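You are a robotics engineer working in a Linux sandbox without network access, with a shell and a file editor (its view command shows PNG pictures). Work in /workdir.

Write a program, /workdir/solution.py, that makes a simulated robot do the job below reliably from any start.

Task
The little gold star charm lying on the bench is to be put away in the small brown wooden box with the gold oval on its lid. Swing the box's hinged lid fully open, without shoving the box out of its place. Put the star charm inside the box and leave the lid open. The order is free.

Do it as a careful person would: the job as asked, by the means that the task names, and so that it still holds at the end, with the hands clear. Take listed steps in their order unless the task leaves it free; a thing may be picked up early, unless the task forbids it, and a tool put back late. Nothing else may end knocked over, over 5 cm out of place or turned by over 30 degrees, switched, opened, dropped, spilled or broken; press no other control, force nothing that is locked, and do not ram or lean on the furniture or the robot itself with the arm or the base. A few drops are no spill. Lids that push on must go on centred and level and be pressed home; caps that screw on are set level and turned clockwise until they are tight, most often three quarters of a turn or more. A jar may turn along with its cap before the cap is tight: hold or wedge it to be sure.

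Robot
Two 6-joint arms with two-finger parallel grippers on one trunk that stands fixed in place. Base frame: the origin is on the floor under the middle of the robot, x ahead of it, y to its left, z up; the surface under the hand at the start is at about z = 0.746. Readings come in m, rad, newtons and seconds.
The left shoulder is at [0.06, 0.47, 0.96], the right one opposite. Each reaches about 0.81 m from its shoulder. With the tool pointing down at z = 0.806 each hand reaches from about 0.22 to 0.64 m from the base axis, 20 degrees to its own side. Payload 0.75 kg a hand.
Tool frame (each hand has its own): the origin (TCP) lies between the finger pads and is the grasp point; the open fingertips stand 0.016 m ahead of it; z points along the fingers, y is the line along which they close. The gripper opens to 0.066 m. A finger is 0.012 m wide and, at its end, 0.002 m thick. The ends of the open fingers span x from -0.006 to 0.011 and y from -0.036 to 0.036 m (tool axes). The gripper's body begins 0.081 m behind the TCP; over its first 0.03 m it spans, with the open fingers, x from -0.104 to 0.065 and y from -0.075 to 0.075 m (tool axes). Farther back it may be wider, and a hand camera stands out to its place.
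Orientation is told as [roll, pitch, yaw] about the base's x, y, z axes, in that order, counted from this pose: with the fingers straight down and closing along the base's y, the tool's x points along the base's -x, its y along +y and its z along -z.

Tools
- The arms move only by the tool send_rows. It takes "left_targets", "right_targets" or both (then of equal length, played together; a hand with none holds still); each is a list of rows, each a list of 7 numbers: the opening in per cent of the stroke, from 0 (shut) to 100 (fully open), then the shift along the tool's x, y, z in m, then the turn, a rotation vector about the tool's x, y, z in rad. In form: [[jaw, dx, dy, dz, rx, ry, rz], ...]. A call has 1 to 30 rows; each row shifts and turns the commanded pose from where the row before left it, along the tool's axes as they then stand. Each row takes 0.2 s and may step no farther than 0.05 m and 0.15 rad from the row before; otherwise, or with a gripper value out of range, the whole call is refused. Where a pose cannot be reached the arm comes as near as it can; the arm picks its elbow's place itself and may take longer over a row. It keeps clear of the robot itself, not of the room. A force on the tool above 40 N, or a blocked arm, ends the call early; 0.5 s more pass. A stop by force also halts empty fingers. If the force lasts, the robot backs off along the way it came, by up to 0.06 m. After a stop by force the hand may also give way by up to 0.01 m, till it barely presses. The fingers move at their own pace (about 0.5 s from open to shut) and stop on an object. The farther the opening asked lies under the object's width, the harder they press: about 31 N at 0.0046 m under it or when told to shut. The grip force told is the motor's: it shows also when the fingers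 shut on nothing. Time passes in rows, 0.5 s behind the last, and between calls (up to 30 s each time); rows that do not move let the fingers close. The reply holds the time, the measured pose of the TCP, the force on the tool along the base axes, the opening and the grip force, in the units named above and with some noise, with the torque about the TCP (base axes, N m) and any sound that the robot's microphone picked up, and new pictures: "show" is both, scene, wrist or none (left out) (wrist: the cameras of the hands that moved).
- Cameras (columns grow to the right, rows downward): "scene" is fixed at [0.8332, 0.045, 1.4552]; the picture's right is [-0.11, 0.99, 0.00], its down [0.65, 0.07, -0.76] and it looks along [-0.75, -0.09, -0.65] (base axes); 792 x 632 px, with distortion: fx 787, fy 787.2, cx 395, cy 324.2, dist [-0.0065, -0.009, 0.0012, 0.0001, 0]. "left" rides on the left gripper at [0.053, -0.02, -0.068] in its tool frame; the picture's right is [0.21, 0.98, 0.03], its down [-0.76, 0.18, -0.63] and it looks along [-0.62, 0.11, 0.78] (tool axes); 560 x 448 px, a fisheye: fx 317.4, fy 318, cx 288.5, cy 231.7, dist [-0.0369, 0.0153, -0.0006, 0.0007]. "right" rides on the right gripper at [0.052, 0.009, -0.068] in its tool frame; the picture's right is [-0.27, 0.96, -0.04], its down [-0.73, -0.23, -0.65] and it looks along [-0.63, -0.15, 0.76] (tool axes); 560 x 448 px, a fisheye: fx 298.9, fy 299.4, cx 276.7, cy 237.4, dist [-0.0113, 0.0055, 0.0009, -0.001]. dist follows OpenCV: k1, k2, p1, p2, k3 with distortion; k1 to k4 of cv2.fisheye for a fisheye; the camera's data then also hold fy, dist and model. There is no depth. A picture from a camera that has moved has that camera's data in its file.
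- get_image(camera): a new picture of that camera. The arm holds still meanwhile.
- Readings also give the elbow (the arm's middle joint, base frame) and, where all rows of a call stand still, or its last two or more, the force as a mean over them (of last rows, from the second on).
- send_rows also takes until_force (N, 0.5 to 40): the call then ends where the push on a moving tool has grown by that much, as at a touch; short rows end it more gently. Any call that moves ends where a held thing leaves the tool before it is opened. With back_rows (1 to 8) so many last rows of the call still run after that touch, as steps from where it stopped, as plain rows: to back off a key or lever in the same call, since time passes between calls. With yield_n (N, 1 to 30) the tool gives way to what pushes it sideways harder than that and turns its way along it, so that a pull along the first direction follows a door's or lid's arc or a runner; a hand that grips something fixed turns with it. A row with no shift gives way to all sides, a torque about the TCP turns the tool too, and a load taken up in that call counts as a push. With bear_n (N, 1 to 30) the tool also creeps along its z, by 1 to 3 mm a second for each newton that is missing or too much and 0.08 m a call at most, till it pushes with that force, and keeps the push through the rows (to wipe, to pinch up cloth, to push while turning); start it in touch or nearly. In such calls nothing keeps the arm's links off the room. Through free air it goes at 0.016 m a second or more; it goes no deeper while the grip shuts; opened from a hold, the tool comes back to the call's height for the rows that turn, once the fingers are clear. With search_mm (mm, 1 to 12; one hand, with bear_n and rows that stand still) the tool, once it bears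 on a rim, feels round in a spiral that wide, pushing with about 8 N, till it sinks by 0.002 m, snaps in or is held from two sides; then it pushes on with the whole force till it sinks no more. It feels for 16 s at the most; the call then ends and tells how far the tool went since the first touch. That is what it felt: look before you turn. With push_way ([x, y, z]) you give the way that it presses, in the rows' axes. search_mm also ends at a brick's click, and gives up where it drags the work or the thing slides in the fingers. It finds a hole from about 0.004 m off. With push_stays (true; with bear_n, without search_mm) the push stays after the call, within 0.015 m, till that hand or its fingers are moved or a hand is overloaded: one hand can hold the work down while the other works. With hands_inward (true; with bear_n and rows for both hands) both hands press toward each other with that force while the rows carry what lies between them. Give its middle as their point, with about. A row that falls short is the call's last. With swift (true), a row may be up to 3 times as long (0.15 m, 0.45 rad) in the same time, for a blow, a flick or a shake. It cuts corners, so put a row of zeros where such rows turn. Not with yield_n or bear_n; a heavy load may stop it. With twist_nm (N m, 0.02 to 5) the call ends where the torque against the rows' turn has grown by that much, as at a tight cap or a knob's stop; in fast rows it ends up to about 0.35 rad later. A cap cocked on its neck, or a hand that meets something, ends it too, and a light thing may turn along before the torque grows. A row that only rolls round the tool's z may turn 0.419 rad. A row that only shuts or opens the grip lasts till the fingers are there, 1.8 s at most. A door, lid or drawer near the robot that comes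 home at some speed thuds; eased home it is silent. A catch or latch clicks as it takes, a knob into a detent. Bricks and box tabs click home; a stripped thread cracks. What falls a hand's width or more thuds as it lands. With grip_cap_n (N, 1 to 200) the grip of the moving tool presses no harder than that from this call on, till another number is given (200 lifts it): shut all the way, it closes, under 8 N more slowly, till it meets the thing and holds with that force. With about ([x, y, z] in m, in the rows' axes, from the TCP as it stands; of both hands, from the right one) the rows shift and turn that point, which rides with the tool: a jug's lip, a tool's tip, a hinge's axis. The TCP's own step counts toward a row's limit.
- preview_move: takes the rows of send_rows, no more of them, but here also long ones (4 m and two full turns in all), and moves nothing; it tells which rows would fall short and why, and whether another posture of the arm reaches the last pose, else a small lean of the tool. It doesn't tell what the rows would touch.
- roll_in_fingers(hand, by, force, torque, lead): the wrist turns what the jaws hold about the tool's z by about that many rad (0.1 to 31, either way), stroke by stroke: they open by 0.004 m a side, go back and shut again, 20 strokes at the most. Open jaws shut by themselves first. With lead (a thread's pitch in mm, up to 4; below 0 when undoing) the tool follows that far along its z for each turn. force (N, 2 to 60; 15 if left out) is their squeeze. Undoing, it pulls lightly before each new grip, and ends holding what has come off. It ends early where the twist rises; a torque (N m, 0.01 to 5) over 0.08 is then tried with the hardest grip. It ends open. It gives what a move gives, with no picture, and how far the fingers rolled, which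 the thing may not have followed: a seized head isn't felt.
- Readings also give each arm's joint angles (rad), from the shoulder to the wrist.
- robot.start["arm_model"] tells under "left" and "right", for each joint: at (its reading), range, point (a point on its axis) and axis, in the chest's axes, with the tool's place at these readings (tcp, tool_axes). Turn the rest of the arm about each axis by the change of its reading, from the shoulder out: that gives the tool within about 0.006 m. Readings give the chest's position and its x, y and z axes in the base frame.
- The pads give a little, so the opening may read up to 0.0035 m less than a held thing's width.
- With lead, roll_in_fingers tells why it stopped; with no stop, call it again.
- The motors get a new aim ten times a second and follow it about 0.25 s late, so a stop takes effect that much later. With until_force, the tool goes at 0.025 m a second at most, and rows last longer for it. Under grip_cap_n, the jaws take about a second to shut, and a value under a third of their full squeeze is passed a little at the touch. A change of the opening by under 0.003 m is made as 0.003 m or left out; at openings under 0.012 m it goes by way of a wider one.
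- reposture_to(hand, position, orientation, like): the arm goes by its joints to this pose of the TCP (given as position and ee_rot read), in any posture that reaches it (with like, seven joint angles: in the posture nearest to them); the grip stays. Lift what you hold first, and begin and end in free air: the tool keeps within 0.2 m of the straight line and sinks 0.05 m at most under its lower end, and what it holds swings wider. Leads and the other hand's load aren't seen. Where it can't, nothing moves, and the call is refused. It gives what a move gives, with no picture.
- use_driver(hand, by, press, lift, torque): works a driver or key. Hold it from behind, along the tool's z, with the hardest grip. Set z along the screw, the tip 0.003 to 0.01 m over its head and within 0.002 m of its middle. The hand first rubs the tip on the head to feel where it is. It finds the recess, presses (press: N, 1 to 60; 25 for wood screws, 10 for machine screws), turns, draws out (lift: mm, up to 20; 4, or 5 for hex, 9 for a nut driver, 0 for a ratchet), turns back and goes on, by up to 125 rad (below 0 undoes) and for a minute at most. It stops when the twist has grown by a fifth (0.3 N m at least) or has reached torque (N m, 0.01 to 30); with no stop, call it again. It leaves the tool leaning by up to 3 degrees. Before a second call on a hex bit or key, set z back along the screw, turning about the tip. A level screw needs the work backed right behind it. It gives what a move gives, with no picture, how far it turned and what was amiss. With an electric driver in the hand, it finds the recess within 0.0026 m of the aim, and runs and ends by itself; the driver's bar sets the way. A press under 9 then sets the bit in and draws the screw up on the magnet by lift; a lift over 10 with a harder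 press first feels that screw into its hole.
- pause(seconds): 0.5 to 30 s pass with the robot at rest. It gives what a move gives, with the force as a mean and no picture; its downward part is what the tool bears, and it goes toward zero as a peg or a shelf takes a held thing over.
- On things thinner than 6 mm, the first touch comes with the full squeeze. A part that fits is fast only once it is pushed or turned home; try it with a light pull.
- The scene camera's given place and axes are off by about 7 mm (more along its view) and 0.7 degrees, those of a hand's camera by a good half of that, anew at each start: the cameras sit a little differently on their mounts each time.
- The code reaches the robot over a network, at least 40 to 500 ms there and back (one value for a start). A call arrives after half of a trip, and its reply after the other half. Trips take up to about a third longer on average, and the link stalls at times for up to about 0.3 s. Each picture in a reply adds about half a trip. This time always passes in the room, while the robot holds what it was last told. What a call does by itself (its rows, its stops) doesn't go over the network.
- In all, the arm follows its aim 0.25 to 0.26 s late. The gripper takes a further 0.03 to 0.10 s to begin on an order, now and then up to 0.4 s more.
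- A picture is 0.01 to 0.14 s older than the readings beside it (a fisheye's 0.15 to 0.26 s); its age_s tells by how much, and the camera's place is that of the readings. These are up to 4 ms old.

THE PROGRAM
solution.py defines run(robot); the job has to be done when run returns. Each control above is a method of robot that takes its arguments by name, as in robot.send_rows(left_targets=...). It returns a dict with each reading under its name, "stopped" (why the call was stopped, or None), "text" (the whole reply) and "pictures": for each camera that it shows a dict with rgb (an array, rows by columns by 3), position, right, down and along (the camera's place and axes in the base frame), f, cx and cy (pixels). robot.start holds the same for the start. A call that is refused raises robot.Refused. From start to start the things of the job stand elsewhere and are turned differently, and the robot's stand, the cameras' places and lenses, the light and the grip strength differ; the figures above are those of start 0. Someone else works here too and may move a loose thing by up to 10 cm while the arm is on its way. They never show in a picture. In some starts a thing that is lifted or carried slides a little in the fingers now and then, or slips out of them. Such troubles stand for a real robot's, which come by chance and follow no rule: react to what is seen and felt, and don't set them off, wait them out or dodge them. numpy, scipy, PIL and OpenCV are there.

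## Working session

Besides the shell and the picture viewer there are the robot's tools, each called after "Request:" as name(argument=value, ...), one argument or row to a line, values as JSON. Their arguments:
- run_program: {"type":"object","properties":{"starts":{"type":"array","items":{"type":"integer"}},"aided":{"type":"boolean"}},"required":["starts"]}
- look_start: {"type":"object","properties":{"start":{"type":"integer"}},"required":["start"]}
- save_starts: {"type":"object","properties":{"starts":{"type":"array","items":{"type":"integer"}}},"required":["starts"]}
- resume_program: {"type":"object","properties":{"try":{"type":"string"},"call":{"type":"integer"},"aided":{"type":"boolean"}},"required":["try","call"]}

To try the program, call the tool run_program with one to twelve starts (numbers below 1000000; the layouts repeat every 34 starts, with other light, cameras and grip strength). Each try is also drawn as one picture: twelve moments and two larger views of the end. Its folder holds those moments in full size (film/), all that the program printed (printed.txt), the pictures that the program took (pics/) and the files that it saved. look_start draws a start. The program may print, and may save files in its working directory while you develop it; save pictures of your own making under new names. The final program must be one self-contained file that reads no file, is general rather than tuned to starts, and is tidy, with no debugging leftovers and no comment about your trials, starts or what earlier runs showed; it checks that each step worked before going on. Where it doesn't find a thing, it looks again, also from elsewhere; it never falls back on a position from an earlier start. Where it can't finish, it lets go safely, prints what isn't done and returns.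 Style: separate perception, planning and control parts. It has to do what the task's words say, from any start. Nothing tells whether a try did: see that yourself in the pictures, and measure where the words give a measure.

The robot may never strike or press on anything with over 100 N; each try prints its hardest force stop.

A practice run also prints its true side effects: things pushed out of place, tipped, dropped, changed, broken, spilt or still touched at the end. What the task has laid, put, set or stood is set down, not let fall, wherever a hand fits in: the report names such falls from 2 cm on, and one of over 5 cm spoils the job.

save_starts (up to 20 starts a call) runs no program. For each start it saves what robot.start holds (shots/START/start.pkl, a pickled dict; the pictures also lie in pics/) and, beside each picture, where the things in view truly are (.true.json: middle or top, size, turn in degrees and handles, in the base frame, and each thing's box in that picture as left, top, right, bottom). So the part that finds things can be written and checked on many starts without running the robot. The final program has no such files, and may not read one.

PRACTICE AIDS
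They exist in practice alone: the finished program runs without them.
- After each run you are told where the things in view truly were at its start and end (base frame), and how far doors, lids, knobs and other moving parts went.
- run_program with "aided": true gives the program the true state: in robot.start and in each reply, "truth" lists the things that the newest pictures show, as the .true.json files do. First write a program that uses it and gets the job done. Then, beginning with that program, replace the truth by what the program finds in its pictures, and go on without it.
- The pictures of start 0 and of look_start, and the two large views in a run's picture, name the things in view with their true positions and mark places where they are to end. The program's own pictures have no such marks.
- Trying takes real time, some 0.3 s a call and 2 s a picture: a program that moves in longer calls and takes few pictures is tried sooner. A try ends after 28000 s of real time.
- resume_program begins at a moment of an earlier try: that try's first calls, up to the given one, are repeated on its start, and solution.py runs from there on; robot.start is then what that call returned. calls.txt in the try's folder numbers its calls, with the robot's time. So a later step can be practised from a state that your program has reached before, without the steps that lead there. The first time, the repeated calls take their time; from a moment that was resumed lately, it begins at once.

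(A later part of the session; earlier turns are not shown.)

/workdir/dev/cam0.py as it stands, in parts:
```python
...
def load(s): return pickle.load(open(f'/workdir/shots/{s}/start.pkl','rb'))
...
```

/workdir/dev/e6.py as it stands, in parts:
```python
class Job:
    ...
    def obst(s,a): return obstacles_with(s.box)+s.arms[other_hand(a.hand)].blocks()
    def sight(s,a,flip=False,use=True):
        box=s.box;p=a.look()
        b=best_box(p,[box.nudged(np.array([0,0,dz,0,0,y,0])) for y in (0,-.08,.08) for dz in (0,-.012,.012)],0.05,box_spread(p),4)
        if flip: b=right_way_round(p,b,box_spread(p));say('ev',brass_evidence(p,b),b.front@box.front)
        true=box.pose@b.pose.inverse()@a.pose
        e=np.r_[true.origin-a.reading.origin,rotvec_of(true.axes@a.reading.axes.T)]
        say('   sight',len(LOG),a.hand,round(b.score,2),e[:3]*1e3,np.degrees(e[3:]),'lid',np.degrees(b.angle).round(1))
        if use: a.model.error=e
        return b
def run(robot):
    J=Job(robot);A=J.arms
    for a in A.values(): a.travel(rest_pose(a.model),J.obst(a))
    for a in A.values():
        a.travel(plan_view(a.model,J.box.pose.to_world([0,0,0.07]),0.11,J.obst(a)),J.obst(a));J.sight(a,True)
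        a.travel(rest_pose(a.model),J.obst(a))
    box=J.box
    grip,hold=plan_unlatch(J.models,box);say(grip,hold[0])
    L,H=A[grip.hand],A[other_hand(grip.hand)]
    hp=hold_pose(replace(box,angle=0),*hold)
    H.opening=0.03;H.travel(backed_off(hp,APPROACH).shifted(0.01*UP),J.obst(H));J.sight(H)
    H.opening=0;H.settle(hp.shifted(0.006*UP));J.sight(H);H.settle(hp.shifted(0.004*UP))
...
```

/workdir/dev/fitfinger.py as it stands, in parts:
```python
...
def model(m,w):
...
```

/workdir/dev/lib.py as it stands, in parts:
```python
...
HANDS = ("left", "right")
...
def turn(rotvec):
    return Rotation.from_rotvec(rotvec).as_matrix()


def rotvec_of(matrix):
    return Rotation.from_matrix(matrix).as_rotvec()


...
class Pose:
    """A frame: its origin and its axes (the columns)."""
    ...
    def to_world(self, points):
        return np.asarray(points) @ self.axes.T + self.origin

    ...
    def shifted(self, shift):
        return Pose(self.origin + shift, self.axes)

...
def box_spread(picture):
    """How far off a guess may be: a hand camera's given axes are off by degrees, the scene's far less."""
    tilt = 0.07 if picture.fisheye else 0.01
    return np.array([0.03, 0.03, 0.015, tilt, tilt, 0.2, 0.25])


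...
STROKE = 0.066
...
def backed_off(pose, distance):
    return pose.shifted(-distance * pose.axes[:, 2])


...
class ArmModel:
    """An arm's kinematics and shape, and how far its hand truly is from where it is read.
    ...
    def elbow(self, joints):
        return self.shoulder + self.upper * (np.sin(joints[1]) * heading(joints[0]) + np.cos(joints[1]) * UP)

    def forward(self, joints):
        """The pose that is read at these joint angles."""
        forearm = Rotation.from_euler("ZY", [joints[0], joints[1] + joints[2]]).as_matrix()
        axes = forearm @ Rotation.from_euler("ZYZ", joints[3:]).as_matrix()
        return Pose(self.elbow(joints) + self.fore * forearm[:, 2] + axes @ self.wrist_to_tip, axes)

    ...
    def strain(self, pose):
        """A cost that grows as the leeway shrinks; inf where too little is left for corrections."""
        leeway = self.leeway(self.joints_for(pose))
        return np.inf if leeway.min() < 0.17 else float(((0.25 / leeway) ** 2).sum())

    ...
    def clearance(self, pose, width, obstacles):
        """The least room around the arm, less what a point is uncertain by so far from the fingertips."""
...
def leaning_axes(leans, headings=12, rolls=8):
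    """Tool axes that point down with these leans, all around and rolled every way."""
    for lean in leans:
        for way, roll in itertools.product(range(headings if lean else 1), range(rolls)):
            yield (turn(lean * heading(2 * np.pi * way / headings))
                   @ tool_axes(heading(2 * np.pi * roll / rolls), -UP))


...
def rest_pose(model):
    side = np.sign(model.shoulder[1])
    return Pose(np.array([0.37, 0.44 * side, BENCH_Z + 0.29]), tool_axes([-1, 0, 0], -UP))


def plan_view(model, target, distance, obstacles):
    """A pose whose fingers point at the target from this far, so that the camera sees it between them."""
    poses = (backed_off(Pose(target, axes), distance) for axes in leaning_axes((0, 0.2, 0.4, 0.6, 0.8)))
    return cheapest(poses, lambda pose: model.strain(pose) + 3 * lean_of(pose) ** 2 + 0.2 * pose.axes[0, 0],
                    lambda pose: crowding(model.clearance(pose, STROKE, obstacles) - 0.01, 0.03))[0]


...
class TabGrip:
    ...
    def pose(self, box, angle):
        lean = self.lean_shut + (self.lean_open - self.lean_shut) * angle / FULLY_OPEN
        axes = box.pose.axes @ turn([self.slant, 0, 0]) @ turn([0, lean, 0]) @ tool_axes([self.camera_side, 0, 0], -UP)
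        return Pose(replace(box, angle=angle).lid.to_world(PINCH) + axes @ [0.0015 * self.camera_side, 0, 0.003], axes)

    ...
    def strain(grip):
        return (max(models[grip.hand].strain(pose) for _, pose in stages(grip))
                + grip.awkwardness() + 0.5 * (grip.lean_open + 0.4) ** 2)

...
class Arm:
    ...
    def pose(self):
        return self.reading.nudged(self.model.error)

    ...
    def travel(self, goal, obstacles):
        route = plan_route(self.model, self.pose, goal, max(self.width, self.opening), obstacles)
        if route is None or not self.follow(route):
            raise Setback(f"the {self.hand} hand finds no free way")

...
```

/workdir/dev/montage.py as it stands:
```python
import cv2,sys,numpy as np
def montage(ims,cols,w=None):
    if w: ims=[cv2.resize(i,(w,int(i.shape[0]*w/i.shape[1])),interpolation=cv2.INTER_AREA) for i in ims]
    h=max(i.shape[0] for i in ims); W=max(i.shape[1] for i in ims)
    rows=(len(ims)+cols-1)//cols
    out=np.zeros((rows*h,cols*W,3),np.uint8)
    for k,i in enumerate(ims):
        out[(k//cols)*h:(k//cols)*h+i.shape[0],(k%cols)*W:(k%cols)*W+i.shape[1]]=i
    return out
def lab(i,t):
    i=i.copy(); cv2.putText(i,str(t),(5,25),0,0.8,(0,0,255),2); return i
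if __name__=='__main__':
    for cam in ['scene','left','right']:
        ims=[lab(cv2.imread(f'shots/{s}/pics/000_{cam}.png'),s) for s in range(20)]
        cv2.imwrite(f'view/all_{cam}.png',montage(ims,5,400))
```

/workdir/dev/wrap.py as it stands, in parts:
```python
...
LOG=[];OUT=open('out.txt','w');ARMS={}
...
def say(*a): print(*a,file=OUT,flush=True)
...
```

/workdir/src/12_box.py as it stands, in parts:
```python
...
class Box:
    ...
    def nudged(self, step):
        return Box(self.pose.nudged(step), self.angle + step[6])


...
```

Request:
run_program(
  starts=[3,10,1],
  aided=true,
)

```text
start 3: the program ran to its end; ended at 95 s after 62 calls; force stops 0; side effects: the hand isn't clear of music box lid; picture: runs/008_start3/film.png
truly, at the start (base frame, m): music box lid middle [0.303, 0.152, 0.822], turned to -0.0 degrees (shut 0.0, open 100.0); star charm middle [0.348, -0.269, 0.757], turned 166.0 degrees; music box middle [0.303, 0.152, 0.785], turned 179.0 degrees; music box crank middle [0.287, 0.214, 0.784], turned to 0.5 degrees (shut 0.0, open 360.0); brush washer key middle [0.46, -0.222, 0.782], slid to -0.0 (shut 0.0, open 0.002); nail drill switch middle [0.454, 0.29, 0.784], slid to 0.0 (shut 0.0, open 0.008); nail drill middle [0.456, 0.287, 0.767], turned -52.0 degrees; nail polish cap middle [0.554, 0.239, 0.809], turned -56.0 degrees; brush washer mat middle [0.528, -0.227, 0.788], turned to -0.0 degrees (shut 0.0, open 360.0); brush washer middle [0.514, -0.226, 0.793], turned -94.0 degrees; gel brush middle [0.579, 0.373, 0.834], turned -94.0 degrees; make-up brush middle [0.537, -0.097, 0.764], turned -4.0 degrees; make-up brush middle [0.54, -0.056, 0.764], turned 9.0 degrees; make-up brush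 middle [0.535, -0.127, 0.764], turned -4.0 degrees; bangle middle [0.545, 0.033, 0.763], turned -85.0 degrees; nail drill bit middle [0.511, 0.218, 0.765], turned to 0.0 degrees (shut 0.0, open 360.0)
truly, at the end (base frame, m): music box lid middle [0.304, 0.155, 0.822], turned to -0.0 degrees (shut 0.0, open 100.0); star charm middle [0.348, -0.269, 0.757], turned 166.0 degrees; music box middle [0.304, 0.155, 0.785], turned 178.0 degrees; music box crank middle [0.289, 0.217, 0.783], turned to 3.0 degrees (shut 0.0, open 360.0); nail drill switch middle [0.454, 0.29, 0.784], slid to 0.0 (shut 0.0, open 0.008); nail drill middle [0.456, 0.287, 0.767], turned -52.0 degrees; nail drill bit middle [0.511, 0.218, 0.765], turned to 0.0 degrees (shut 0.0, open 360.0); ring middle [0.523, 0.089, 0.761], turned -85.0 degrees; nail polish cap middle [0.554, 0.239, 0.809], turned -56.0 degrees; nail polish bottle middle [0.554, 0.239, 0.778], turned -56.0 degrees; ring dish middle [0.544, 0.05, 0.76], turned -85.0 degrees; loose nail tip middle [0.495, 0.383, 0.757], turned 44.0 degrees; bangle middle [0.545, 0.033, 0.763], turned -85.0 degrees; ring middle [0.559, 0.092, 0.762], turned -85.0 degrees; felt cleaning pad middle [0.564, 0.152, 0.767]; loose nail tip middle [0.526, 0.36, 0.757], turned -74.0 degrees
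truly, parts that move: music box lid turns from 0 (shut) to 100 (open) degrees: -0 at the start, -0 to 0.1 on the way, -0 at the end; music box crank turns from 0 (shut) to 360 (open) degrees: 0.5 at the start, 0.5 to 3 on the way, 3 at the end; brush washer key slides from 0 (shut) to 2 (open) mm: -0 at the start, -0 to -0 on the way, -0 at the end; nail drill switch slides from 0 (shut) to 8 (open) mm: 0 at the start, 0 to 0 on the way, 0 at the end; brush washer mat turns from 0 (shut) to 360 (open) degrees: -0 at the start, -0 to -0 on the way, -0 at the end; nail drill bit turns from 0 (shut) to 360 (open) degrees: 0 at the start, 0 to 0 on the way, 0 at the end; bag sealer arm turns from 0 (shut) to 18 (open) degrees: -0 at the start, -0 to -0 on the way, -0 at the end

start 10: the program ran to its end; ended at 105 s after 62 calls; force stops 1, the hardest at 40 N; side effects: none; picture: runs/008_start10/film.png
truly, at the start (base frame, m): music box lid middle [0.368, 0.142, 0.822], turned to -0.0 degrees (shut 0.0, open 100.0); star charm middle [0.377, -0.09, 0.757], turned 3.0 degrees; music box middle [0.368, 0.142, 0.785], turned -67.0 degrees; music box crank middle [0.317, 0.102, 0.784], turned to 0.5 degrees (shut 0.0, open 360.0); brush washer key middle [0.466, -0.205, 0.782], slid to -0.0 (shut 0.0, open 0.002); make-up brush middle [0.512, -0.038, 0.764], turned 2.0 degrees; make-up brush middle [0.532, -0.074, 0.764], turned 1.0 degrees; bangle middle [0.54, 0.054, 0.763], turned -89.0 degrees; make-up brush middle [0.532, -0.104, 0.764], turned 1.0 degrees; ring dish middle [0.539, 0.071, 0.76], turned -89.0 degrees; brush washer mat middle [0.534, -0.204, 0.787], turned to -0.0 degrees (shut 0.0, open 360.0); brush washer middle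 [0.52, -0.204, 0.792], turned -89.0 degrees; nail drill switch middle [0.437, 0.296, 0.784], slid to 0.0 (shut 0.0, open 0.008); nail polish cap middle [0.51, 0.323, 0.809], turned -39.0 degrees; nail polish cap middle [0.53, 0.234, 0.809], turned -33.0 degrees; nail drill middle [0.439, 0.292, 0.767], turned -66.0 degrees
truly, at the end (base frame, m): music box lid middle [0.334, 0.166, 0.835], turned to 18.5 degrees (shut 0.0, open 100.0); star charm middle [0.377, -0.09, 0.757], turned 3.0 degrees; music box middle [0.331, 0.165, 0.785], turned -65.0 degrees; music box crank middle [0.282, 0.123, 0.781], turned to 10.3 degrees (shut 0.0, open 360.0); music box swan middle [0.331, 0.165, 0.789], turned to 1.0 degrees (shut 0.0, open 360.0); nail polish cap middle [0.53, 0.234, 0.809], turned -33.0 degrees; ring middle [0.52, 0.112, 0.761], turned -89.0 degrees; nail polish bottle middle [0.53, 0.234, 0.777], turned -33.0 degrees; ring middle [0.559, 0.113, 0.762], turned -89.0 degrees; nail drill middle [0.439, 0.292, 0.767], turned -66.0 degrees; ring dish middle [0.539, 0.071, 0.76], turned -89.0 degrees; bangle middle [0.54, 0.054, 0.763], turned -89.0 degrees; nail polish cap middle [0.51, 0.323, 0.809], turned -39.0 degrees; nail polish bottle middle [0.51, 0.323, 0.777], turned -39.0 degrees; dust collector switch middle [0.628, 0.207, 0.785], slid to 0.0 (shut 0.0, open 0.008); make-up brush middle [0.512, -0.038, 0.764], turned 2.0 degrees
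truly, parts that move: music box lid turns from 0 (shut) to 100 (open) degrees: -0 at the start, -0 to 18.5 on the way, 18.5 at the end; music box crank turns from 0 (shut) to 360 (open) degrees: 0.5 at the start, 0.5 to 10.3 on the way, 10.3 at the end; brush washer key slides from 0 (shut) to 2 (open) mm: -0 at the start, -0 to -0 on the way, -0 at the end; brush washer mat turns from 0 (shut) to 360 (open) degrees: -0 at the start, -0 to -0 on the way, -0 at the end; nail drill switch slides from 0 (shut) to 8 (open) mm: 0 at the start, 0 to 0 on the way, 0 at the end; bag sealer arm turns from 0 (shut) to 18 (open) degrees: -0 at the start, -0 to -0 on the way, -0 at the end; nail drill bit turns from 0 (shut) to 360 (open) degrees: 0 at the start, 0 to 0 on the way, 0 at the end; dust collector switch slides from 0 (shut) to 8 (open) mm: 0 at the start, 0 to 0 on the way, 0 at the end

start 1: the program ran to its end; ended at 88 s after 48 calls; force stops 0; side effects: none; picture: runs/008_start1/film.png
truly, at the start (base frame, m): music box lid middle [0.329, 0.004, 0.822], turned to -0.0 degrees (shut 0.0, open 100.0); star charm middle [0.398, -0.161, 0.757], turned 63.0 degrees; music box middle [0.329, 0.004, 0.785], turned 98.0 degrees; music box crank middle [0.388, 0.03, 0.784], turned to 0.5 degrees (shut 0.0, open 360.0); nail drill bit middle [0.364, 0.264, 0.766], turned to 0.0 degrees (shut 0.0, open 360.0); ring middle [0.463, 0.177, 0.761], turned -68.0 degrees; bangle middle [0.5, 0.131, 0.763], turned -68.0 degrees; ring dish middle [0.494, 0.147, 0.76], turned -68.0 degrees; ring middle [0.497, 0.191, 0.762], turned -68.0 degrees; felt cleaning pad middle [0.505, 0.252, 0.768]; nail drill switch middle [0.384, 0.354, 0.784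], slid to 0.0 (shut 0.0, open 0.008); make-up brush middle [0.51, 0.031, 0.764], turned 4.0 degrees; nail drill middle [0.383, 0.35, 0.767], turned -102.0 degrees; make-up brush middle [0.513, 0.002, 0.764], turned 4.0 degrees; nail polish cap middle [0.523, 0.341, 0.809], turned -64.0 degrees; brush washer key middle [0.477, -0.147, 0.782], slid to -0.0 (shut 0.0, open 0.002)
truly, at the end (base frame, m): music box lid middle [0.329, 0.004, 0.822], turned to -0.0 degrees (shut 0.0, open 100.0); star charm middle [0.398, -0.161, 0.757], turned 63.0 degrees; music box middle [0.329, 0.004, 0.785], turned 98.0 degrees; music box crank middle [0.388, 0.03, 0.784], turned to 1.7 degrees (shut 0.0, open 360.0); make-up brush middle [0.51, 0.031, 0.764], turned 4.0 degrees; make-up brush middle [0.513, 0.002, 0.764], turned 4.0 degrees; bangle middle [0.5, 0.131, 0.763], turned -68.0 degrees; make-up brush middle [0.52, -0.041, 0.764], turned 8.0 degrees; ring dish middle [0.494, 0.147, 0.76], turned -68.0 degrees; ring middle [0.463, 0.177, 0.761], turned -68.0 degrees; brush washer key middle [0.477, -0.147, 0.782], slid to -0.0 (shut 0.0, open 0.002); brush washer mat middle [0.543, -0.128, 0.788], turned to -0.0 degrees (shut 0.0, open 360.0); ring middle [0.497, 0.191, 0.762], turned -68.0 degrees; brush washer middle [0.529, -0.132, 0.793], turned -74.0 degrees; ultrasonic cleaner key middle [0.627, 0.015, 0.788], slid to -0.0 (shut 0.0, open 0.002); nail drill bit middle [0.364, 0.264, 0.766], turned to 0.0 degrees (shut 0.0, open 360.0)
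truly, parts that move: music box lid turns from 0 (shut) to 100 (open) degrees: -0 at the start, -0 to -0 on the way, -0 at the end; music box crank turns from 0 (shut) to 360 (open) degrees: 0.5 at the start, 0.5 to 1.7 on the way, 1.7 at the end; nail drill bit turns from 0 (shut) to 360 (open) degrees: 0 at the start, 0 to 0 on the way, 0 at the end; nail drill switch slides from 0 (shut) to 8 (open) mm: 0 at the start, 0 to 0 on the way, 0 at the end; brush washer key slides from 0 (shut) to 2 (open) mm: -0 at the start, -0 to -0 on the way, -0 at the end; bag sealer arm turns from 0 (shut) to 18 (open) degrees: -0 at the start, -0 to -0 on the way, -0 at the end; brush washer mat turns from 0 (shut) to 360 (open) degrees: -0 at the start, -0 to -0 on the way, -0 at the end; ultrasonic cleaner key slides from 0 (shut) to 2 (open) mm: -0 at the start, -0 to -0 on the way, -0 at the end
```

```bash
cd /workdir && for s in 3 10 1; do echo == $s; sed 's/ star.*//' runs/008_start$s/out.txt | sed -n '/set_jaws/,$p' | sed -E 's/ at \[[^]]*\]//; s/ F \[[^]]*\]//' | cut -c1-150 ; done
```

```text
== 3
28 l set_jaws  w 15.4  lid -0.0 box [0.304, 0.152, 0.785] 179.0 t0
29 r push  w 0.0  lid -0.0 box [0.304, 0.152, 0.785] 179.0 t0
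30 l push  w 15.4  lid -0.0 box [0.304, 0.152, 0.785] 179.0 t0
      F 2 L [ 0.1 -0.   0. ] [-4.4 -3.6 -2.1] H [ 0.2 -0.3 -0.2] [-4.4 -0.  16.2]
31 r push  w 0.0  lid 0.0 box [0.304, 0.152, 0.785] 179.0 t0
32 l push  w 15.4  lid 0.0 box [0.304, 0.152, 0.785] 179.0 t0
      F 3 L [ 0.2 -0.1  0. ] [-5.9 -1.2 -6.1] H [ 0.3 -0.5 -0.3] [12.3 -7.7 20. ]
33 r push  w 0.0  lid 0.0 box [0.304, 0.152, 0.785] 179.0 t0
34 l push  w 15.4  lid 0.0 box [0.304, 0.152, 0.785] 179.0 t0
      F 4 L [ 0.2 -0.   0. ] [-10.6  -3.2  -7. ] H [ 0.3 -0.3 -0.3] [-12.8   5.9  17.5]
35 r push  w 0.0  lid 0.0 box [0.304, 0.152, 0.785] 179.0 t0
36 l push  w 15.4  lid 0.0 box [0.304, 0.152, 0.785] 179.0 t0
      F 5 L [0.2 0.  0. ] [-8.7  0.3 -9.6] H [ 0.4 -0.3 -0.3] [-16.    6.3  19.7]
37 r push  w 0.0  lid 0.0 box [0.304, 0.152, 0.785] 179.0 t0
38 l push  w 15.4  lid 0.0 box [0.304, 0.152, 0.785] 179.0 t0
      F 6 L [ 0.3 -0.   0. ] [-9.   1.7 -9.4] H [ 0.5 -0.3 -0.3] [ 3.5 -2.5 23.8]
39 r push  w 0.0  lid 0.0 box [0.304, 0.152, 0.785] 179.0 t0
40 l push  w 15.4  lid 0.1 box [0.304, 0.152, 0.785] 179.0 t0
      F 7 L [0.4 0.  0.1] [-13.   -3.5 -10. ] H [ 0.7 -0.3 -0.8] [13.  -7.2 28.6]
41 l push  w 15.4  lid 0.1 box [0.304, 0.152, 0.785] 179.0 t0
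      F 8 L [ 0.4 -0.1  0.1] [-12.9  -3.1 -12.5] H [ 0.7 -0.3 -0.7] [12.9 -6.9 28.5]
42 l push  w 15.4  lid 0.1 box [0.304, 0.152, 0.785] 179.0 t0
      F 9 L [ 0.4 -0.2  0.2] [-14.2  -1.2 -13.6] H [ 0.8 -0.3 -0.7] [13.3 -6.3 28. ]
43 l push  w 15.4  lid 0.1 box [0.304, 0.152, 0.785] 179.0 t0
      F 10 L [ 0.4 -0.2  0.2] [-12.8  -3.1 -14.5] H [ 0.8 -0.3 -0.7] [13.1 -7.  28.9]
44 l push  w 15.4  lid 0.1 box [0.304, 0.152, 0.785] 179.0 t0
      F 11 L [ 0.6 -0.1  0.1] [-13.5  -1.3 -15.6] H [ 0.9 -0.3 -0.7] [12.7 -6.2 28. ]
45 l push  w 15.4  lid 0.0 box [0.304, 0.153, 0.785] 179.0 t0
      F 12 L [ 1.5 -0.1  0.2] [-12.8   0.7 -13.8] H [ 1.2 -0.1 -0.4] [12.7 -6.2 25.5]
46 l push  w 15.4  lid 0.1 box [0.304, 0.153, 0.785] 179.0 t0
      F 13 L [ 1.4 -0.   0.4] [-17.8  -8.6 -14.7] H [ 1.2 -0.1 -0.4] [11.7 -5.9 25.7]
47 l push  w 15.4  lid 0.1 box [0.304, 0.153, 0.785] 179.0 t0
      F 14 L [ 1.5 -0.   0.4] [-17.7  -5.2 -17.1] H [ 1.2 -0.1 -0.4] [12.4 -5.5 26. ]
48 l push  w 15.4  lid 0.1 box [0.304, 0.153, 0.785] 179.0 t0
      F 15 L [ 1.5 -0.1  0.5] [-19.4  -7.4 -17.2] H [ 1.2 -0.1 -0.4] [11.8 -5.7 25.9]
49 l push  w 15.5  lid 0.1 box [0.304, 0.153, 0.785] 179.0 t0
      F 16 L [ 1.9 -0.2  0.4] [-16.1  -7.1 -16.8] H [ 1.4 -0.1 -0.4] [ 19.7 -10.9  30.7]
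50 l push  w 15.5  lid 0.1 box [0.304, 0.153, 0.785] 179.0 t0
      F 17 L [ 2.2 -0.2  0.2] [-17.4  -2.  -20.1] H [ 1.7 -0.2 -0.4] [19.  -8.7 26.9]
51 l push  w 15.5  lid 0.1 box [0.304, 0.154, 0.785] 179.0 t0
      F 18 L [ 2.5 -0.1  0.4] [-19.1  -1.9 -21.7] H [ 2.1 -0.3 -0.8] [18.  -8.2 25.3]
52 l push  w 15.5  lid 0.1 box [0.304, 0.154, 0.785] 179.0 t0
      F 19 L [ 2.7 -0.2  0.8] [-20.3  -8.3 -17.7] H [ 2.2 -0.2 -0.7] [16.7 -7.2 25.8]
53 l push  w 15.5  lid 0.1 box [0.304, 0.154, 0.785] 178.0 t0
      F 20 L [ 2.7 -0.3  0.7] [-20.4  -8.2 -16.9] H [ 2.2 -0.2 -0.8] [17.2 -7.4 24.9]
54 l push  w 15.5  lid 0.1 box [0.304, 0.154, 0.785] 178.0 t0
      F 21 L [ 2.8 -0.3  0.8] [-20.6  -4.5 -19.4] H [ 2.2 -0.2 -0.8] [18.3 -8.2 25.7]
   sight 55 left 0.85 [ -8.9 -15.   -7. ] [-0.3  1.6  2.5] lid 0.2
   sight 56 right 0.87 [ -9.1 -19.3 -10.6] [-4.1 -0.9  3.7] lid -1.9
57 l push  w 15.5  lid 0.0 box [0.304, 0.154, 0.785] 178.0 t0
58 r push  w 0.0  lid 0.0 box [0.304, 0.154, 0.785] 178.0 t0
59 r glide miss [-0.  -0.6 -5. ] w 0.0  lid 0.0 box [0.304, 0.154, 0.785] 178.0 t0
   sight 60 left 0.85 [ -8.8 -15.   -6.6] [-0.1  1.8  2.4] lid 0.6
61 l set_jaws  w 35.5  lid -0.0 box [0.304, 0.155, 0.785] 178.0 t0
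62 l glide miss [-0.4 -0.4  0.1] w 35.5  lid -0.0 box [0.304, 0.155, 0.785] 178.0 t0
cpu 5.5
== 10
30 r set_jaws  w 15.4  lid -0.0 box [0.368, 0.144, 0.785] -69.0 t0
31 l push  w 0.0  lid -0.0 box [0.368, 0.144, 0.785] -69.0 t0
32 r push  w 15.4  lid 0.1 box [0.367, 0.143, 0.785] -69.0 t0
      F 2 L [ 0.9  0.5 -0.1] [-6.6 -6.4 -6.1] H [ 1.1  0.1 -0.3] [ 0.4 -5.3 16.1]
33 l push  w 0.0  lid 0.1 box [0.367, 0.143, 0.785] -69.0 t0
34 r push  w 15.4  lid 0.1 box [0.367, 0.143, 0.785] -69.0 t0
      F 3 L [ 0.9  0.6 -0.1] [ 3.   9.6 -7.7] H [ 1.1  0.2 -0.3] [-5.2  6.4 19.6]
35 l push  w 0.0  lid 0.1 box [0.367, 0.143, 0.785] -69.0 t0
36 r push  w 15.4  lid 0.1 box [0.367, 0.143, 0.785] -69.0 t0
      F 4 L [ 0.9  0.6 -0.1] [-6.6 -2.4 -9.1] H [ 1.1  0.2 -0.4] [-3.2  1.2 23.4]
37 l push  w 0.0  lid 0.1 box [0.367, 0.143, 0.785] -69.0 t0
38 r push  w 15.4  lid 0.1 box [0.367, 0.143, 0.785] -69.0 t0
      F 5 L [ 1.   0.6 -0.1] [ -0.6   7.5 -10.2] H [ 1.2  0.2 -0.4] [ 3.8 -9.4 21.4]
39 l push  w 0.0  lid 0.1 box [0.367, 0.143, 0.785] -69.0 t0
40 r push  w 15.4  lid 0.1 box [0.367, 0.143, 0.785] -69.0 t0
      F 6 L [1.3 0.8 0.2] [ -3.8   5.4 -11.6] H [ 1.4  0.2 -0.5] [-1.4 -1.5 28. ]
41 l push  w 0.0  lid 0.1 box [0.366, 0.143, 0.785] -69.0 t0
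42 r push  w 15.4  lid 0.1 box [0.366, 0.143, 0.785] -69.0 t0
      F 7 L [2.2 0.3 0.2] [ -3.1   4.9 -12.3] H [ 2.3 -0.  -0.4] [-2.4  1.5 28.7]
43 r push  w 15.4  lid 1.1 box [0.366, 0.143, 0.785] -69.0 t0
      F 8 L [2.2 0.5 1.8] [-13.7 -13.5 -10.7] H [ 2.  -0.1 -0.4] [-3.9  1.6 29.1]
44 r push  w 15.4  lid 1.0 box [0.366, 0.143, 0.785] -69.0 t0
      F 9 L [2.2 0.5 1.7] [ -7.8  -1.3 -12.3] H [ 2.1 -0.2 -0.4] [-2.   0.7 30.1]
45 r push  w 15.4  lid 2.4 box [0.366, 0.143, 0.785] -69.0 t0
      F 10 L [1.9 0.3 3.7] [ 1.  12.9 -9.8] H [ 1.9 -0.2 -0.4] [-4.7  3.7 32.7]
46 r push  w 15.4  lid 2.4 box [0.366, 0.143, 0.785] -69.0 t0
      F 11 L [2.  0.3 3.7] [ -7.9  -0.5 -11.3] H [ 1.8 -0.3 -0.4] [-5.4  4.  31.8]
47 r push  w 15.4  lid 2.7 box [0.365, 0.144, 0.785] -69.0 t0
      F 12 L [ 2.4 -0.7  4.3] [-12.2  -4.2 -13.3] H [ 2.2 -0.5 -0.3] [-4.5  2.1 32.8]
48 r push  w 15.4  lid 2.9 box [0.365, 0.144, 0.785] -69.0 t0
      F 13 L [ 2.4 -0.8  4.5] [-22.4 -15.2 -15. ] H [ 2.1 -0.5 -0.3] [-4.8  3.3 32.4]
49 r push  w 15.4  lid 2.9 box [0.365, 0.144, 0.785] -69.0 t0
      F 14 L [ 2.4 -0.9  4.4] [-15.3  -6.9 -14.4] H [ 2.2 -0.5 -0.3] [-5.   3.3 32.7]
50 r push  w 15.4  lid 2.9 box [0.365, 0.144, 0.785] -69.0 t0
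      F 15 L [ 2.4 -0.8  4.5] [ -8.3   6.5 -17.6] H [ 2.3 -0.5 -0.3] [-4.9  2.8 33.2]
51 r push  w 15.4  lid 3.2 box [0.364, 0.144, 0.785] -70.0 t0
      F 16 L [ 3.2 -1.9  5.2] [-21.4 -13.2 -17.3] H [ 2.8 -0.9  0. ] [-2.9 -1.  31.9]
52 r push  w 15.4  lid 3.5 box [0.364, 0.144, 0.785] -70.0 t0
      F 17 L [ 3.2 -1.9  5.7] [ -8.1   7.6 -17.3] H [ 2.8 -0.9  0. ] [-3.5  0.4 33.3]
   !! 53 stopped in row 2 (right hand): the force on the tool passed its limit at 40 N (the readings are from after the stop); the commanded pose is n
53 r push  w 15.7  lid 3.9 box [0.363, 0.145, 0.785] -71.0 t0
      F 18 L [ 3.7 -4.   7.2] [-1.1 -1.5  0.5] H [ 3.4 -1.4  0.4] [-3.8  5.6  5.8]
   !! 54 None [('stops so far', '1, the hardest at 40 N')] None
54 r push  w 15.7  lid 18.4 box [0.331, 0.165, 0.785] -65.0 t0
      F 19 L [ 20.5 -30.   28.8] [ -8.6 -11.3 -10.4] H [ 3.3 -0.8  0.8] [-2.7  6.8  0.6]
   sight 55 right 0.42 [21.2 -3.8 14. ] [ 2.1  0.1 -2.6] lid -1.5
   sight 56 left 0.25 [ 52.7 -11.1   9. ] [ 2.7 -0.7  2.5] lid 8.4
   !! 57 None [('stops so far', '1, the hardest at 40 N')] None
57 r push  w 15.7  lid 18.5 box [0.331, 0.165, 0.785] -65.0 t0
   !! 58 None [('stops so far', '1, the hardest at 40 N')] None
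58 l push  w 0.0  lid 18.5 box [0.331, 0.165, 0.785] -65.0 t0
   !! 59 None [('stops so far', '1, the hardest at 40 N')] None
59 l glide miss [ 8.1 -6.7 38.6] w 0.0  lid 18.5 box [0.331, 0.165, 0.785] -65.0 t0
   sight 60 right 0.41 [21.  -1.8 15.9] [ 1.4  1.3 -3.5] lid -1.2
   !! 61 None [('stops so far', '1, the hardest at 40 N')] None
61 r set_jaws  w 35.6  lid 18.5 box [0.331, 0.165, 0.785] -65.0 t0
   !! 62 None [('stops so far', '1, the hardest at 40 N')] None
62 r glide miss [-0.3 -0.5  8.4] w 35.6  lid 18.5 box [0.331, 0.165, 0.785] -65.0 t0
cpu 5.3
== 1
30 l set_jaws  w 0.0  lid -0.0 box [0.329, 0.004, 0.785] 98.0 t0
31 r push  w 0.0  lid -0.0 box [0.329, 0.004, 0.785] 98.0 t0
32 l push  w 0.0  lid -0.0 box [0.329, 0.004, 0.785] 98.0 t0
      F 2 L [5.6 2.6 1.1] [ 0.6 -0.2 -4. ] H [ 0.  -0.1 -0.2] [-0.9  5.9 15.1]
33 r push  w 0.0  lid -0.0 box [0.329, 0.004, 0.785] 98.0 t0
34 l push  w 0.0  lid -0.0 box [0.329, 0.004, 0.785] 98.0 t0
      F 3 L [7.7 2.6 1.7] [ 1.7 -2.4 -5.3] H [ 0.1 -0.1 -0.3] [-1.5  5.3 16.8]
35 r push  w 0.0  lid -0.0 box [0.329, 0.004, 0.785] 98.0 t0
36 l push  w 0.0  lid -0.0 box [0.329, 0.004, 0.785] 98.0 t0
      F 4 L [11.1  1.3  4.8] [-4.2  5.5 -6.5] H [ 0.1 -0.1 -0.4] [-1.2  0.9 18.9]
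37 r push  w 0.0  lid -0.0 box [0.329, 0.004, 0.785] 98.0 t0
38 l push  w 0.0  lid -0.0 box [0.329, 0.004, 0.785] 98.0 t0
      F 5 L [13.6  0.8  6.2] [ 11.5 -19.3  -3.6] H [ 0.1 -0.1 -0.5] [-2.8 -0.3 22.6]
39 r push  w 0.0  lid -0.0 box [0.329, 0.004, 0.785] 98.0 t0
40 l push  w 0.0  lid -0.0 box [0.329, 0.004, 0.785] 98.0 t0
      F 6 L [17.3  0.3  9.4] [  8.9 -13.8  -4.1] H [ 0.1  0.  -0.5] [ 0.8  7.6 25.4]
   sight 41 left 0.82 [-11.5  12.5 -17.5] [-0.2  8.5 -0.2] lid -6.5
   sight 42 right 0.88 [-14.3  17.9   3.5] [-1.7 -7.1  5.7] lid 0.5
43 l push  w 0.0  lid -0.0 box [0.329, 0.004, 0.785] 98.0 t0
44 r push  w 0.0  lid -0.0 box [0.329, 0.004, 0.785] 98.0 t0
45 r glide miss [ 0.3 -1.1 -1.2] w 0.0  lid -0.0 box [0.329, 0.004, 0.785] 98.0 t0
   sight 46 left 0.82 [-11.3  12.5 -17.2] [-0.2  8.  -0.3] lid -6.5
47 l set_jaws  w 36.0  lid -0.0 box [0.329, 0.004, 0.785] 98.0 t0
48 l glide miss [ 0.9 -0.5  3.1] w 36.0  lid -0.0 box [0.329, 0.004, 0.785] 98.0 t0
cpu 7.6
```

```bash
cd /workdir && python3 - <<'E'
s=open('dev/e6.py').read()
s=s[:s.index("    for a in A.values():\n        a.travel(plan_view")].replace("0.05,box_spread(p),4)","0.05,box_spread(p)*[1,1,1,1,1,1,0.002],4)")
s+='''    J.box=replace(J.box,angle=0);rng=np.random.default_rng(1)
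    for a in A.values():
        T=J.box.pose.to_world([0,0,0.07])
        a.travel(plan_view(a.model,T,0.11,J.obst(a)),J.obst(a));J.sight(a,True)
        P=[backed_off(Pose(T,ax),0.07) for ax in leaning_axes((0,0.2,0.4,0.6,0.8))]
        P=[p for p in P if a.model.strain(p)<2 and a.model.clearance(p,STROKE,J.obst(a))>0.02]
        for i in rng.permutation(len(P))[:14]:
            try: a.travel(P[i],J.obst(a));J.sight(a,use=False)
            except Setback as e: say(e)
        a.travel(rest_pose(a.model),J.obst(a))
'''
s=s.replace("        if use: a.model.error=e","        LOG[-1].update(q=a.joints,true=(true.origin,true.axes),score=b.score,way=a.last_way)\n        if use: a.model.error=e")
open('dev/e7.py','w').write(s)
E
cat dev/lib.py dev/e7.py dev/wrap.py > solution.py
```

```text
(no output)
```

Request:
run_program(
  starts=[1,2],
  aided=true,
)

```text
start 1: the program ran to its end; ended at 276 s after 83 calls; force stops 0; side effects: none; picture: runs/009_start1/film.png
truly, at the start (base frame, m): music box lid middle [0.329, 0.004, 0.822], turned to -0.0 degrees (shut 0.0, open 100.0); star charm middle [0.398, -0.161, 0.757], turned 63.0 degrees; music box middle [0.329, 0.004, 0.785], turned 98.0 degrees; music box crank middle [0.388, 0.03, 0.784], turned to 0.5 degrees (shut 0.0, open 360.0); nail drill bit middle [0.364, 0.264, 0.766], turned to 0.0 degrees (shut 0.0, open 360.0); ring middle [0.463, 0.177, 0.761], turned -68.0 degrees; bangle middle [0.5, 0.131, 0.763], turned -68.0 degrees; ring dish middle [0.494, 0.147, 0.76], turned -68.0 degrees; ring middle [0.497, 0.191, 0.762], turned -68.0 degrees; felt cleaning pad middle [0.505, 0.252, 0.768]; nail drill switch middle [0.384, 0.354, 0.784], slid to 0.0 (shut 0.0,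 open 0.008); make-up brush middle [0.51, 0.031, 0.764], turned 4.0 degrees; nail drill middle [0.383, 0.35, 0.767], turned -102.0 degrees; make-up brush middle [0.513, 0.002, 0.764], turned 4.0 degrees; nail polish cap middle [0.523, 0.341, 0.809], turned -64.0 degrees; brush washer key middle [0.477, -0.147, 0.782], slid to -0.0 (shut 0.0, open 0.002)
truly, at the end (base frame, m): music box lid middle [0.329, 0.004, 0.822], turned to -0.0 degrees (shut 0.0, open 100.0); star charm middle [0.398, -0.161, 0.757], turned 63.0 degrees; music box middle [0.329, 0.004, 0.785], turned 98.0 degrees; bag sealer arm middle [0.4, -0.53, 0.821], turned to -0.0 degrees (shut 0.0, open 18.0); nail drill middle [0.383, 0.35, 0.767], turned -102.0 degrees; bag sealer middle [0.402, -0.548, 0.78], turned -86.0 degrees; packing board middle [0.322, -0.533, 0.766], turned -86.0 degrees; water jug middle [0.488, -0.301, 0.817], turned -79.0 degrees; nail drill bit middle [0.364, 0.264, 0.766], turned to 0.0 degrees (shut 0.0, open 360.0); tin of wax middle [0.578, -0.425, 0.771], turned -86.0 degrees; lash comb middle [0.535, -0.583, 0.761], turned -86.0 degrees; tin of wax middle [0.573, -0.35, 0.771], turned -86.0 degrees; felt cleaning pad middle [0.505, 0.252, 0.768]; cuticle pusher middle [0.564, -0.581, 0.762], turned -86.0 degrees; steel tool tray middle [0.564, -0.581, 0.76], turned -86.0 degrees; tweezers middle [0.592, -0.577, 0.762], turned -86.0 degrees
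truly, parts that move: music box lid turns from 0 (shut) to 100 (open) degrees: -0 at the start, -0 to -0 on the way, -0 at the end; music box crank turns from 0 (shut) to 360 (open) degrees: 0.5 at the start, 0.5 to 0.5 on the way, 0.5 at the end; nail drill bit turns from 0 (shut) to 360 (open) degrees: 0 at the start, 0 to 0 on the way, 0 at the end; nail drill switch slides from 0 (shut) to 8 (open) mm: 0 at the start, 0 to 0 on the way, 0 at the end; brush washer key slides from 0 (shut) to 2 (open) mm: -0 at the start, -0 to -0 on the way, -0 at the end; bag sealer arm turns from 0 (shut) to 18 (open) degrees: -0 at the start, -0 to -0 on the way, -0 at the end; brush washer mat turns from 0 (shut) to 360 (open) degrees: -0 at the start, -0 to -0 on the way, -0 at the end; ultrasonic cleaner key slides from 0 (shut) to 2 (open) mm: -0 at the start, -0 to -0 on the way, -0 at the end

start 2: the program ran to its end; ended at 304 s after 83 calls; force stops 0; side effects: none; picture: runs/009_start2/film.png
truly, at the start (base frame, m): music box lid middle [0.349, -0.005, 0.819], turned to -0.0 degrees (shut 0.0, open 100.0); star charm middle [0.335, -0.085, 0.754], turned -44.0 degrees; music box middle [0.349, -0.004, 0.782], turned -38.0 degrees; music box crank middle [0.324, -0.064, 0.781], turned to 0.5 degrees (shut 0.0, open 360.0); brush washer key middle [0.503, -0.152, 0.779], slid to -0.0 (shut 0.0, open 0.002); ring middle [0.506, 0.121, 0.758], turned -90.0 degrees; nail drill bit middle [0.493, 0.186, 0.763], turned to 0.0 degrees (shut 0.0, open 360.0); bangle middle [0.524, 0.062, 0.76], turned -90.0 degrees; ring dish middle [0.524, 0.08, 0.757], turned -90.0 degrees; nail drill switch middle [0.481, 0.277, 0.781], slid to 0.0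 (shut 0.0, open 0.008); ring middle [0.544, 0.12, 0.759], turned -90.0 degrees; make-up brush middle [0.517, -0.087, 0.761], turned -5.0 degrees; nail drill middle [0.481, 0.273, 0.764], turned -83.0 degrees; make-up brush middle [0.52, -0.057, 0.761], turned -5.0 degrees; brush washer mat middle [0.565, -0.18, 0.785], turned to -0.0 degrees (shut 0.0, open 360.0); make-up brush middle [0.522, -0.027, 0.761], turned -5.0 degrees
truly, at the end (base frame, m): music box lid middle [0.349, -0.005, 0.819], turned to -0.0 degrees (shut 0.0, open 100.0); star charm middle [0.335, -0.085, 0.754], turned -44.0 degrees; music box middle [0.349, -0.004, 0.782], turned -38.0 degrees; bag sealer arm middle [0.326, -0.565, 0.818], turned to -0.0 degrees (shut 0.0, open 18.0); gel brush middle [0.57, 0.412, 0.831], turned -95.0 degrees; gel brush middle [0.572, 0.439, 0.831], turned -95.0 degrees; packing board middle [0.248, -0.556, 0.801], turned -95.0 degrees; water jug middle [0.514, -0.319, 0.814], turned -157.0 degrees; loose nail tip middle [0.482, 0.413, 0.754], turned 30.0 degrees; tin of wax middle [0.518, -0.489, 0.768], turned -95.0 degrees; tin of wax middle [0.524, -0.414, 0.768], turned -95.0 degrees; bag sealer middle [0.324, -0.582, 0.777], turned -95.0 degrees; emery board middle [0.49, 0.512, 0.753], turned -92.0 degrees; gel brush pot middle [0.571, 0.425, 0.794], turned -95.0 degrees; nail drill switch middle [0.481, 0.277, 0.781], slid to 0.0 (shut 0.0, open 0.008); loose nail tip middle [0.516, 0.4, 0.754], turned -75.0 degrees
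truly, parts that move: music box lid turns from 0 (shut) to 100 (open) degrees: -0 at the start, -0 to -0 on the way, -0 at the end; music box crank turns from 0 (shut) to 360 (open) degrees: 0.5 at the start, 0.5 to 0.5 on the way, 0.5 at the end; brush washer key slides from 0 (shut) to 2 (open) mm: -0 at the start, -0 to -0 on the way, -0 at the end; nail drill bit turns from 0 (shut) to 360 (open) degrees: 0 at the start, 0 to 0 on the way, 0 at the end; nail drill switch slides from 0 (shut) to 8 (open) mm: 0 at the start, 0 to 0 on the way, 0 at the end; brush washer mat turns from 0 (shut) to 360 (open) degrees: -0 at the start, -0 to -0 on the way, -0 at the end; bag sealer arm turns from 0 (shut) to 18 (open) degrees: -0 at the start, -0 to -0 on the way, -0 at the end; ultrasonic cleaner key slides from 0 (shut) to 2 (open) mm: -0 at the start, -0 to -0 on the way, -0 at the end
```

```bash
cd /workdir && cat > dev/cal.py <<'E'
from util import *
from scipy.optimize import least_squares
np.set_printoptions(precision=1)
for run in sys.argv[1:]:
    D=pickle.load(open(f'runs/{run}/log.pkl','rb'))
    for h in HANDS:
        k=ArmModel(D['start'],h,np.array([.05,0,-.068]))
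        E=[e for e in D['log'] if 'true' in e and e['h']==h and e['score']>0.7]
        def grav(q):
            def U(q):
                p=k.forward(q);w=p.to_world(-k.wrist_to_tip);el=k.elbow(q)
                return 9.81*(0.8*p.to_world([-0.02,0,-0.12])[2]+0.75*(0.4*el+0.6*w)[2]+0.8*(0.7*el+0.3*k.shoulder)[2])
            return -np.array([(U(q+s)-U(q))/1e-5 for s in 1e-5*np.eye(6)])
        for e in E: e['g']=grav(e['q'])
        def wr(e,v):
            p=k.forward(e['q']);w=p.to_world(-k.wrist_to_tip);R=turn(v[3:6]);return Pose(w+v[:3]+R@(p.origin-w),R@p.axes)
        M={'tip':(6,lambda e,v:k.forward(e['q']).nudged(v)),'wrist':(6,wr),
           'joint':(6,lambda e,v:k.forward(e['q']+v)),
           'joint+shift':(9,lambda e,v:k.forward(e['q']+v[:6]).shifted(v[6:9])),
           'tip+tool':(12,lambda e,v:k.forward(e['q']).nudged(v)@Pose(v[6:9],turn(v[9:12]))),
           'joint+shift+tool':(15,lambda e,v:k.forward(e['q']+v[:6]).shifted(v[6:9])@Pose(v[9:12],turn(v[12:15]))),
           'joint+shift+sag':(13,lambda e,v:k.forward(e['q']+v[:6]+np.r_[0,v[9:13],0]*e['g']).shifted(v[6:9])),
           'joint+shift+lash':(12,lambda e,v:k.forward(e['q']+v[:6]+np.r_[0,0,0,v[9:12]]*np.tanh(e['g']/.05)).shifted(v[6:9])),
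           }
        print(run,h,len(E))
        for n,(c,f) in M.items():
            def res(v): return np.array([np.r_[f(e,v).origin-e['true'][0],0.1*rotvec_of(f(e,v).axes@e['true'][1].T)] for e in E])
            r=least_squares(lambda v:np.r_[res(v).ravel(),v*0.01],np.zeros(c));R=res(r.x)
            print('  %-17s'%n,'mm',R[:,:3].std(0)*1e3,'deg',np.degrees(R[:,3:].std(0)*10),(r.x*1e3).round(0))
E
python3 dev/cal.py 009_start1 009_start2; grep -c . runs/009_start1/out.txt; grep '!!' runs/009_start*/out.txt
```

```text
009_start1 left 15
  tip               mm [3.9 2.4 2.4] deg [0.9 1.  1.1] [-9. 15. -7. 33. 29.  8.]
  wrist             mm [3.4 1.8 1.9] deg [0.9 1.  1.1] [-3.  9. -5. 24. 34. 17.]
  joint             mm [1.2 1.2 1.2] deg [0.4 0.5 0.4] [  4. -11.  39. -23.  31.   9.]
  joint+shift       mm [0.8 0.7 0.7] deg [0.3 0.5 0.2] [ 21.  -0.   8. -26.  40.  27. -11.   2.  -4.]
  tip+tool          mm [2.3 2.6 2.5] deg [0.5 0.9 0.9] [-10.  15.   0.  25.  34.  51.   1.   0.   8.   8.  -2.  47.]
  joint+shift+tool  mm [0.4 0.5 0.9] deg [0.2 0.4 0.1] [ 16.   0.   4. -26.  43.  12.  -9.   3.  -6.   1.  -0.  -1.   6.  -3.  12.]
  joint+shift+sag   mm [0.8 0.6 0.7] deg [0.3 0.5 0.2] [ 20. -14.  51. -24.  44.  25. -10.   2.  -6.   1. -13.   8.  10.]
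  joint+shift+lash  mm [0.7 0.7 0.8] deg [0.3 0.5 0.2] [ 20.  -2.   9. -26.  40.  26. -10.   2.  -4.   2.  -0.  -3.]
009_start1 right 15
  tip               mm [ 6.5  6.9 11.7] deg [2.1 1.3 1.5] [ -15.   11.   -7.  -59. -117.   63.]
  wrist             mm [2.4 2.7 1.2] deg [2.1 1.3 1.5] [ -35.   20.  -10.  -59. -115.   66.]
  joint             mm [1.  0.9 0.9] deg [0.6 0.7 0.3] [  74.   19.   -2. -135.  -10.   45.]
  joint+shift       mm [1.1 1.  0.8] deg [0.4 0.5 0.2] [  49.    9.    1. -134.  -10.   22.  -12.    6.   -4.]
  tip+tool          mm [ 6.4  6.3 11.3] deg [0.4 0.5 1.1] [ -16.   10.   -3.  -74. -128.  147.   -0.    4.    3.   -2.   14.   96.]
  joint+shift+tool  mm [0.6 0.5 0.6] deg [0.3 0.4 0.1] [  47.    5.    2. -136.   -4.   10.  -12.    8.   -7.    1.   -0.   -1.   -1.    6.   10.]
  joint+shift+sag   mm [0.7 0.9 0.8] deg [0.3 0.4 0.2] [  49.   15.    6. -134.   -4.   22.  -12.    7.   -4.   -1.   -2.    9.   32.]
  joint+shift+lash  mm [0.8 1.  0.7] deg [0.3 0.4 0.1] [  49.    7.    1. -134.   -5.   21.  -12.    7.   -5.    4.    5.   -5.]
009_start2 left 15
  tip               mm [0.9 1.2 1.7] deg [1.3 0.8 0.4] [ -2.   4.  -1. -12.  11. -53.]
  wrist             mm [1.5 2.9 0.7] deg [1.3 0.8 0.4] [  3.   6.  -2.  -9.  15. -31.]
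  joint             mm [0.9 0.9 0.6] deg [0.5 0.4 0.3] [  9.  -6.  15. -24.   3.  72.]
  joint+shift       mm [0.9 0.9 0.6] deg [0.5 0.4 0.2] [ -4.  -6.   3. -23.   9.  59.   5.   6.  -4.]
  tip+tool          mm [1.  0.8 1.4] deg [0.5 0.3 0.2] [ -2.   4.   1. -12.  28.  12.   1.   0.   2.   4.   2.  72.]
  joint+shift+tool  mm [0.5 0.4 0.5] deg [0.5 0.3 0.2] [ -5.  -0.  -3. -24.   9.  29.   4.   7.  -2.   1.   0.   1.   4.   3.  29.]
  joint+shift+sag   mm [1.  0.7 0.6] deg [0.5 0.3 0.3] [ -4.  -8.  -6. -23.  12.  59.   4.   5.  -5.   0.   2.   8.   9.]
  joint+shift+lash  mm [0.9 0.8 0.6] deg [0.4 0.3 0.3] [ -4.  -6.   0. -23.  12.  58.   4.   6.  -4.   2.   2.  -0.]
009_start2 right 15
  tip               mm [3.  1.7 3.3] deg [0.9 1.  0.7] [-4.  6. -3. 22.  2. -2.]
  wrist             mm [2.6 1.4 1.7] deg [0.9 1.  0.7] [ -2.   1.  -4.  28.   9. -10.]
  joint             mm [1.  1.3 1.1] deg [0.8 0.7 0.4] [  5.   1.   8.  27. -29. -10.]
  joint+shift       mm [0.7 0.9 0.8] deg [0.8 0.6 0.3] [-15.  20. -10.  28. -28. -28. -11.   3.   4.]
  tip+tool          mm [2.1 1.4 2.9] deg [0.5 0.5 0.7] [ -4.   7.  -6.  24.  11. -40.   2.  -0.  -4.   2. -10. -42.]
  joint+shift+tool  mm [0.5 0.5 0.6] deg [0.5 0.4 0.2] [-17.  16. -12.  29. -23. -15. -12.   3.   1.   1.   0.  -1.   5. -13. -15.]
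  joint+shift+sag   mm [0.7 0.8 0.8] deg [0.8 0.6 0.3] [-15.  13.  -3.  28. -24. -27. -11.   4.   3.   0.  -2.   8.   5.]
  joint+shift+lash  mm [0.6 0.9 0.8] deg [0.8 0.6 0.3] [-15.  19. -11.  28. -26. -28. -11.   3.   4.   1.   1.   0.]
67
```

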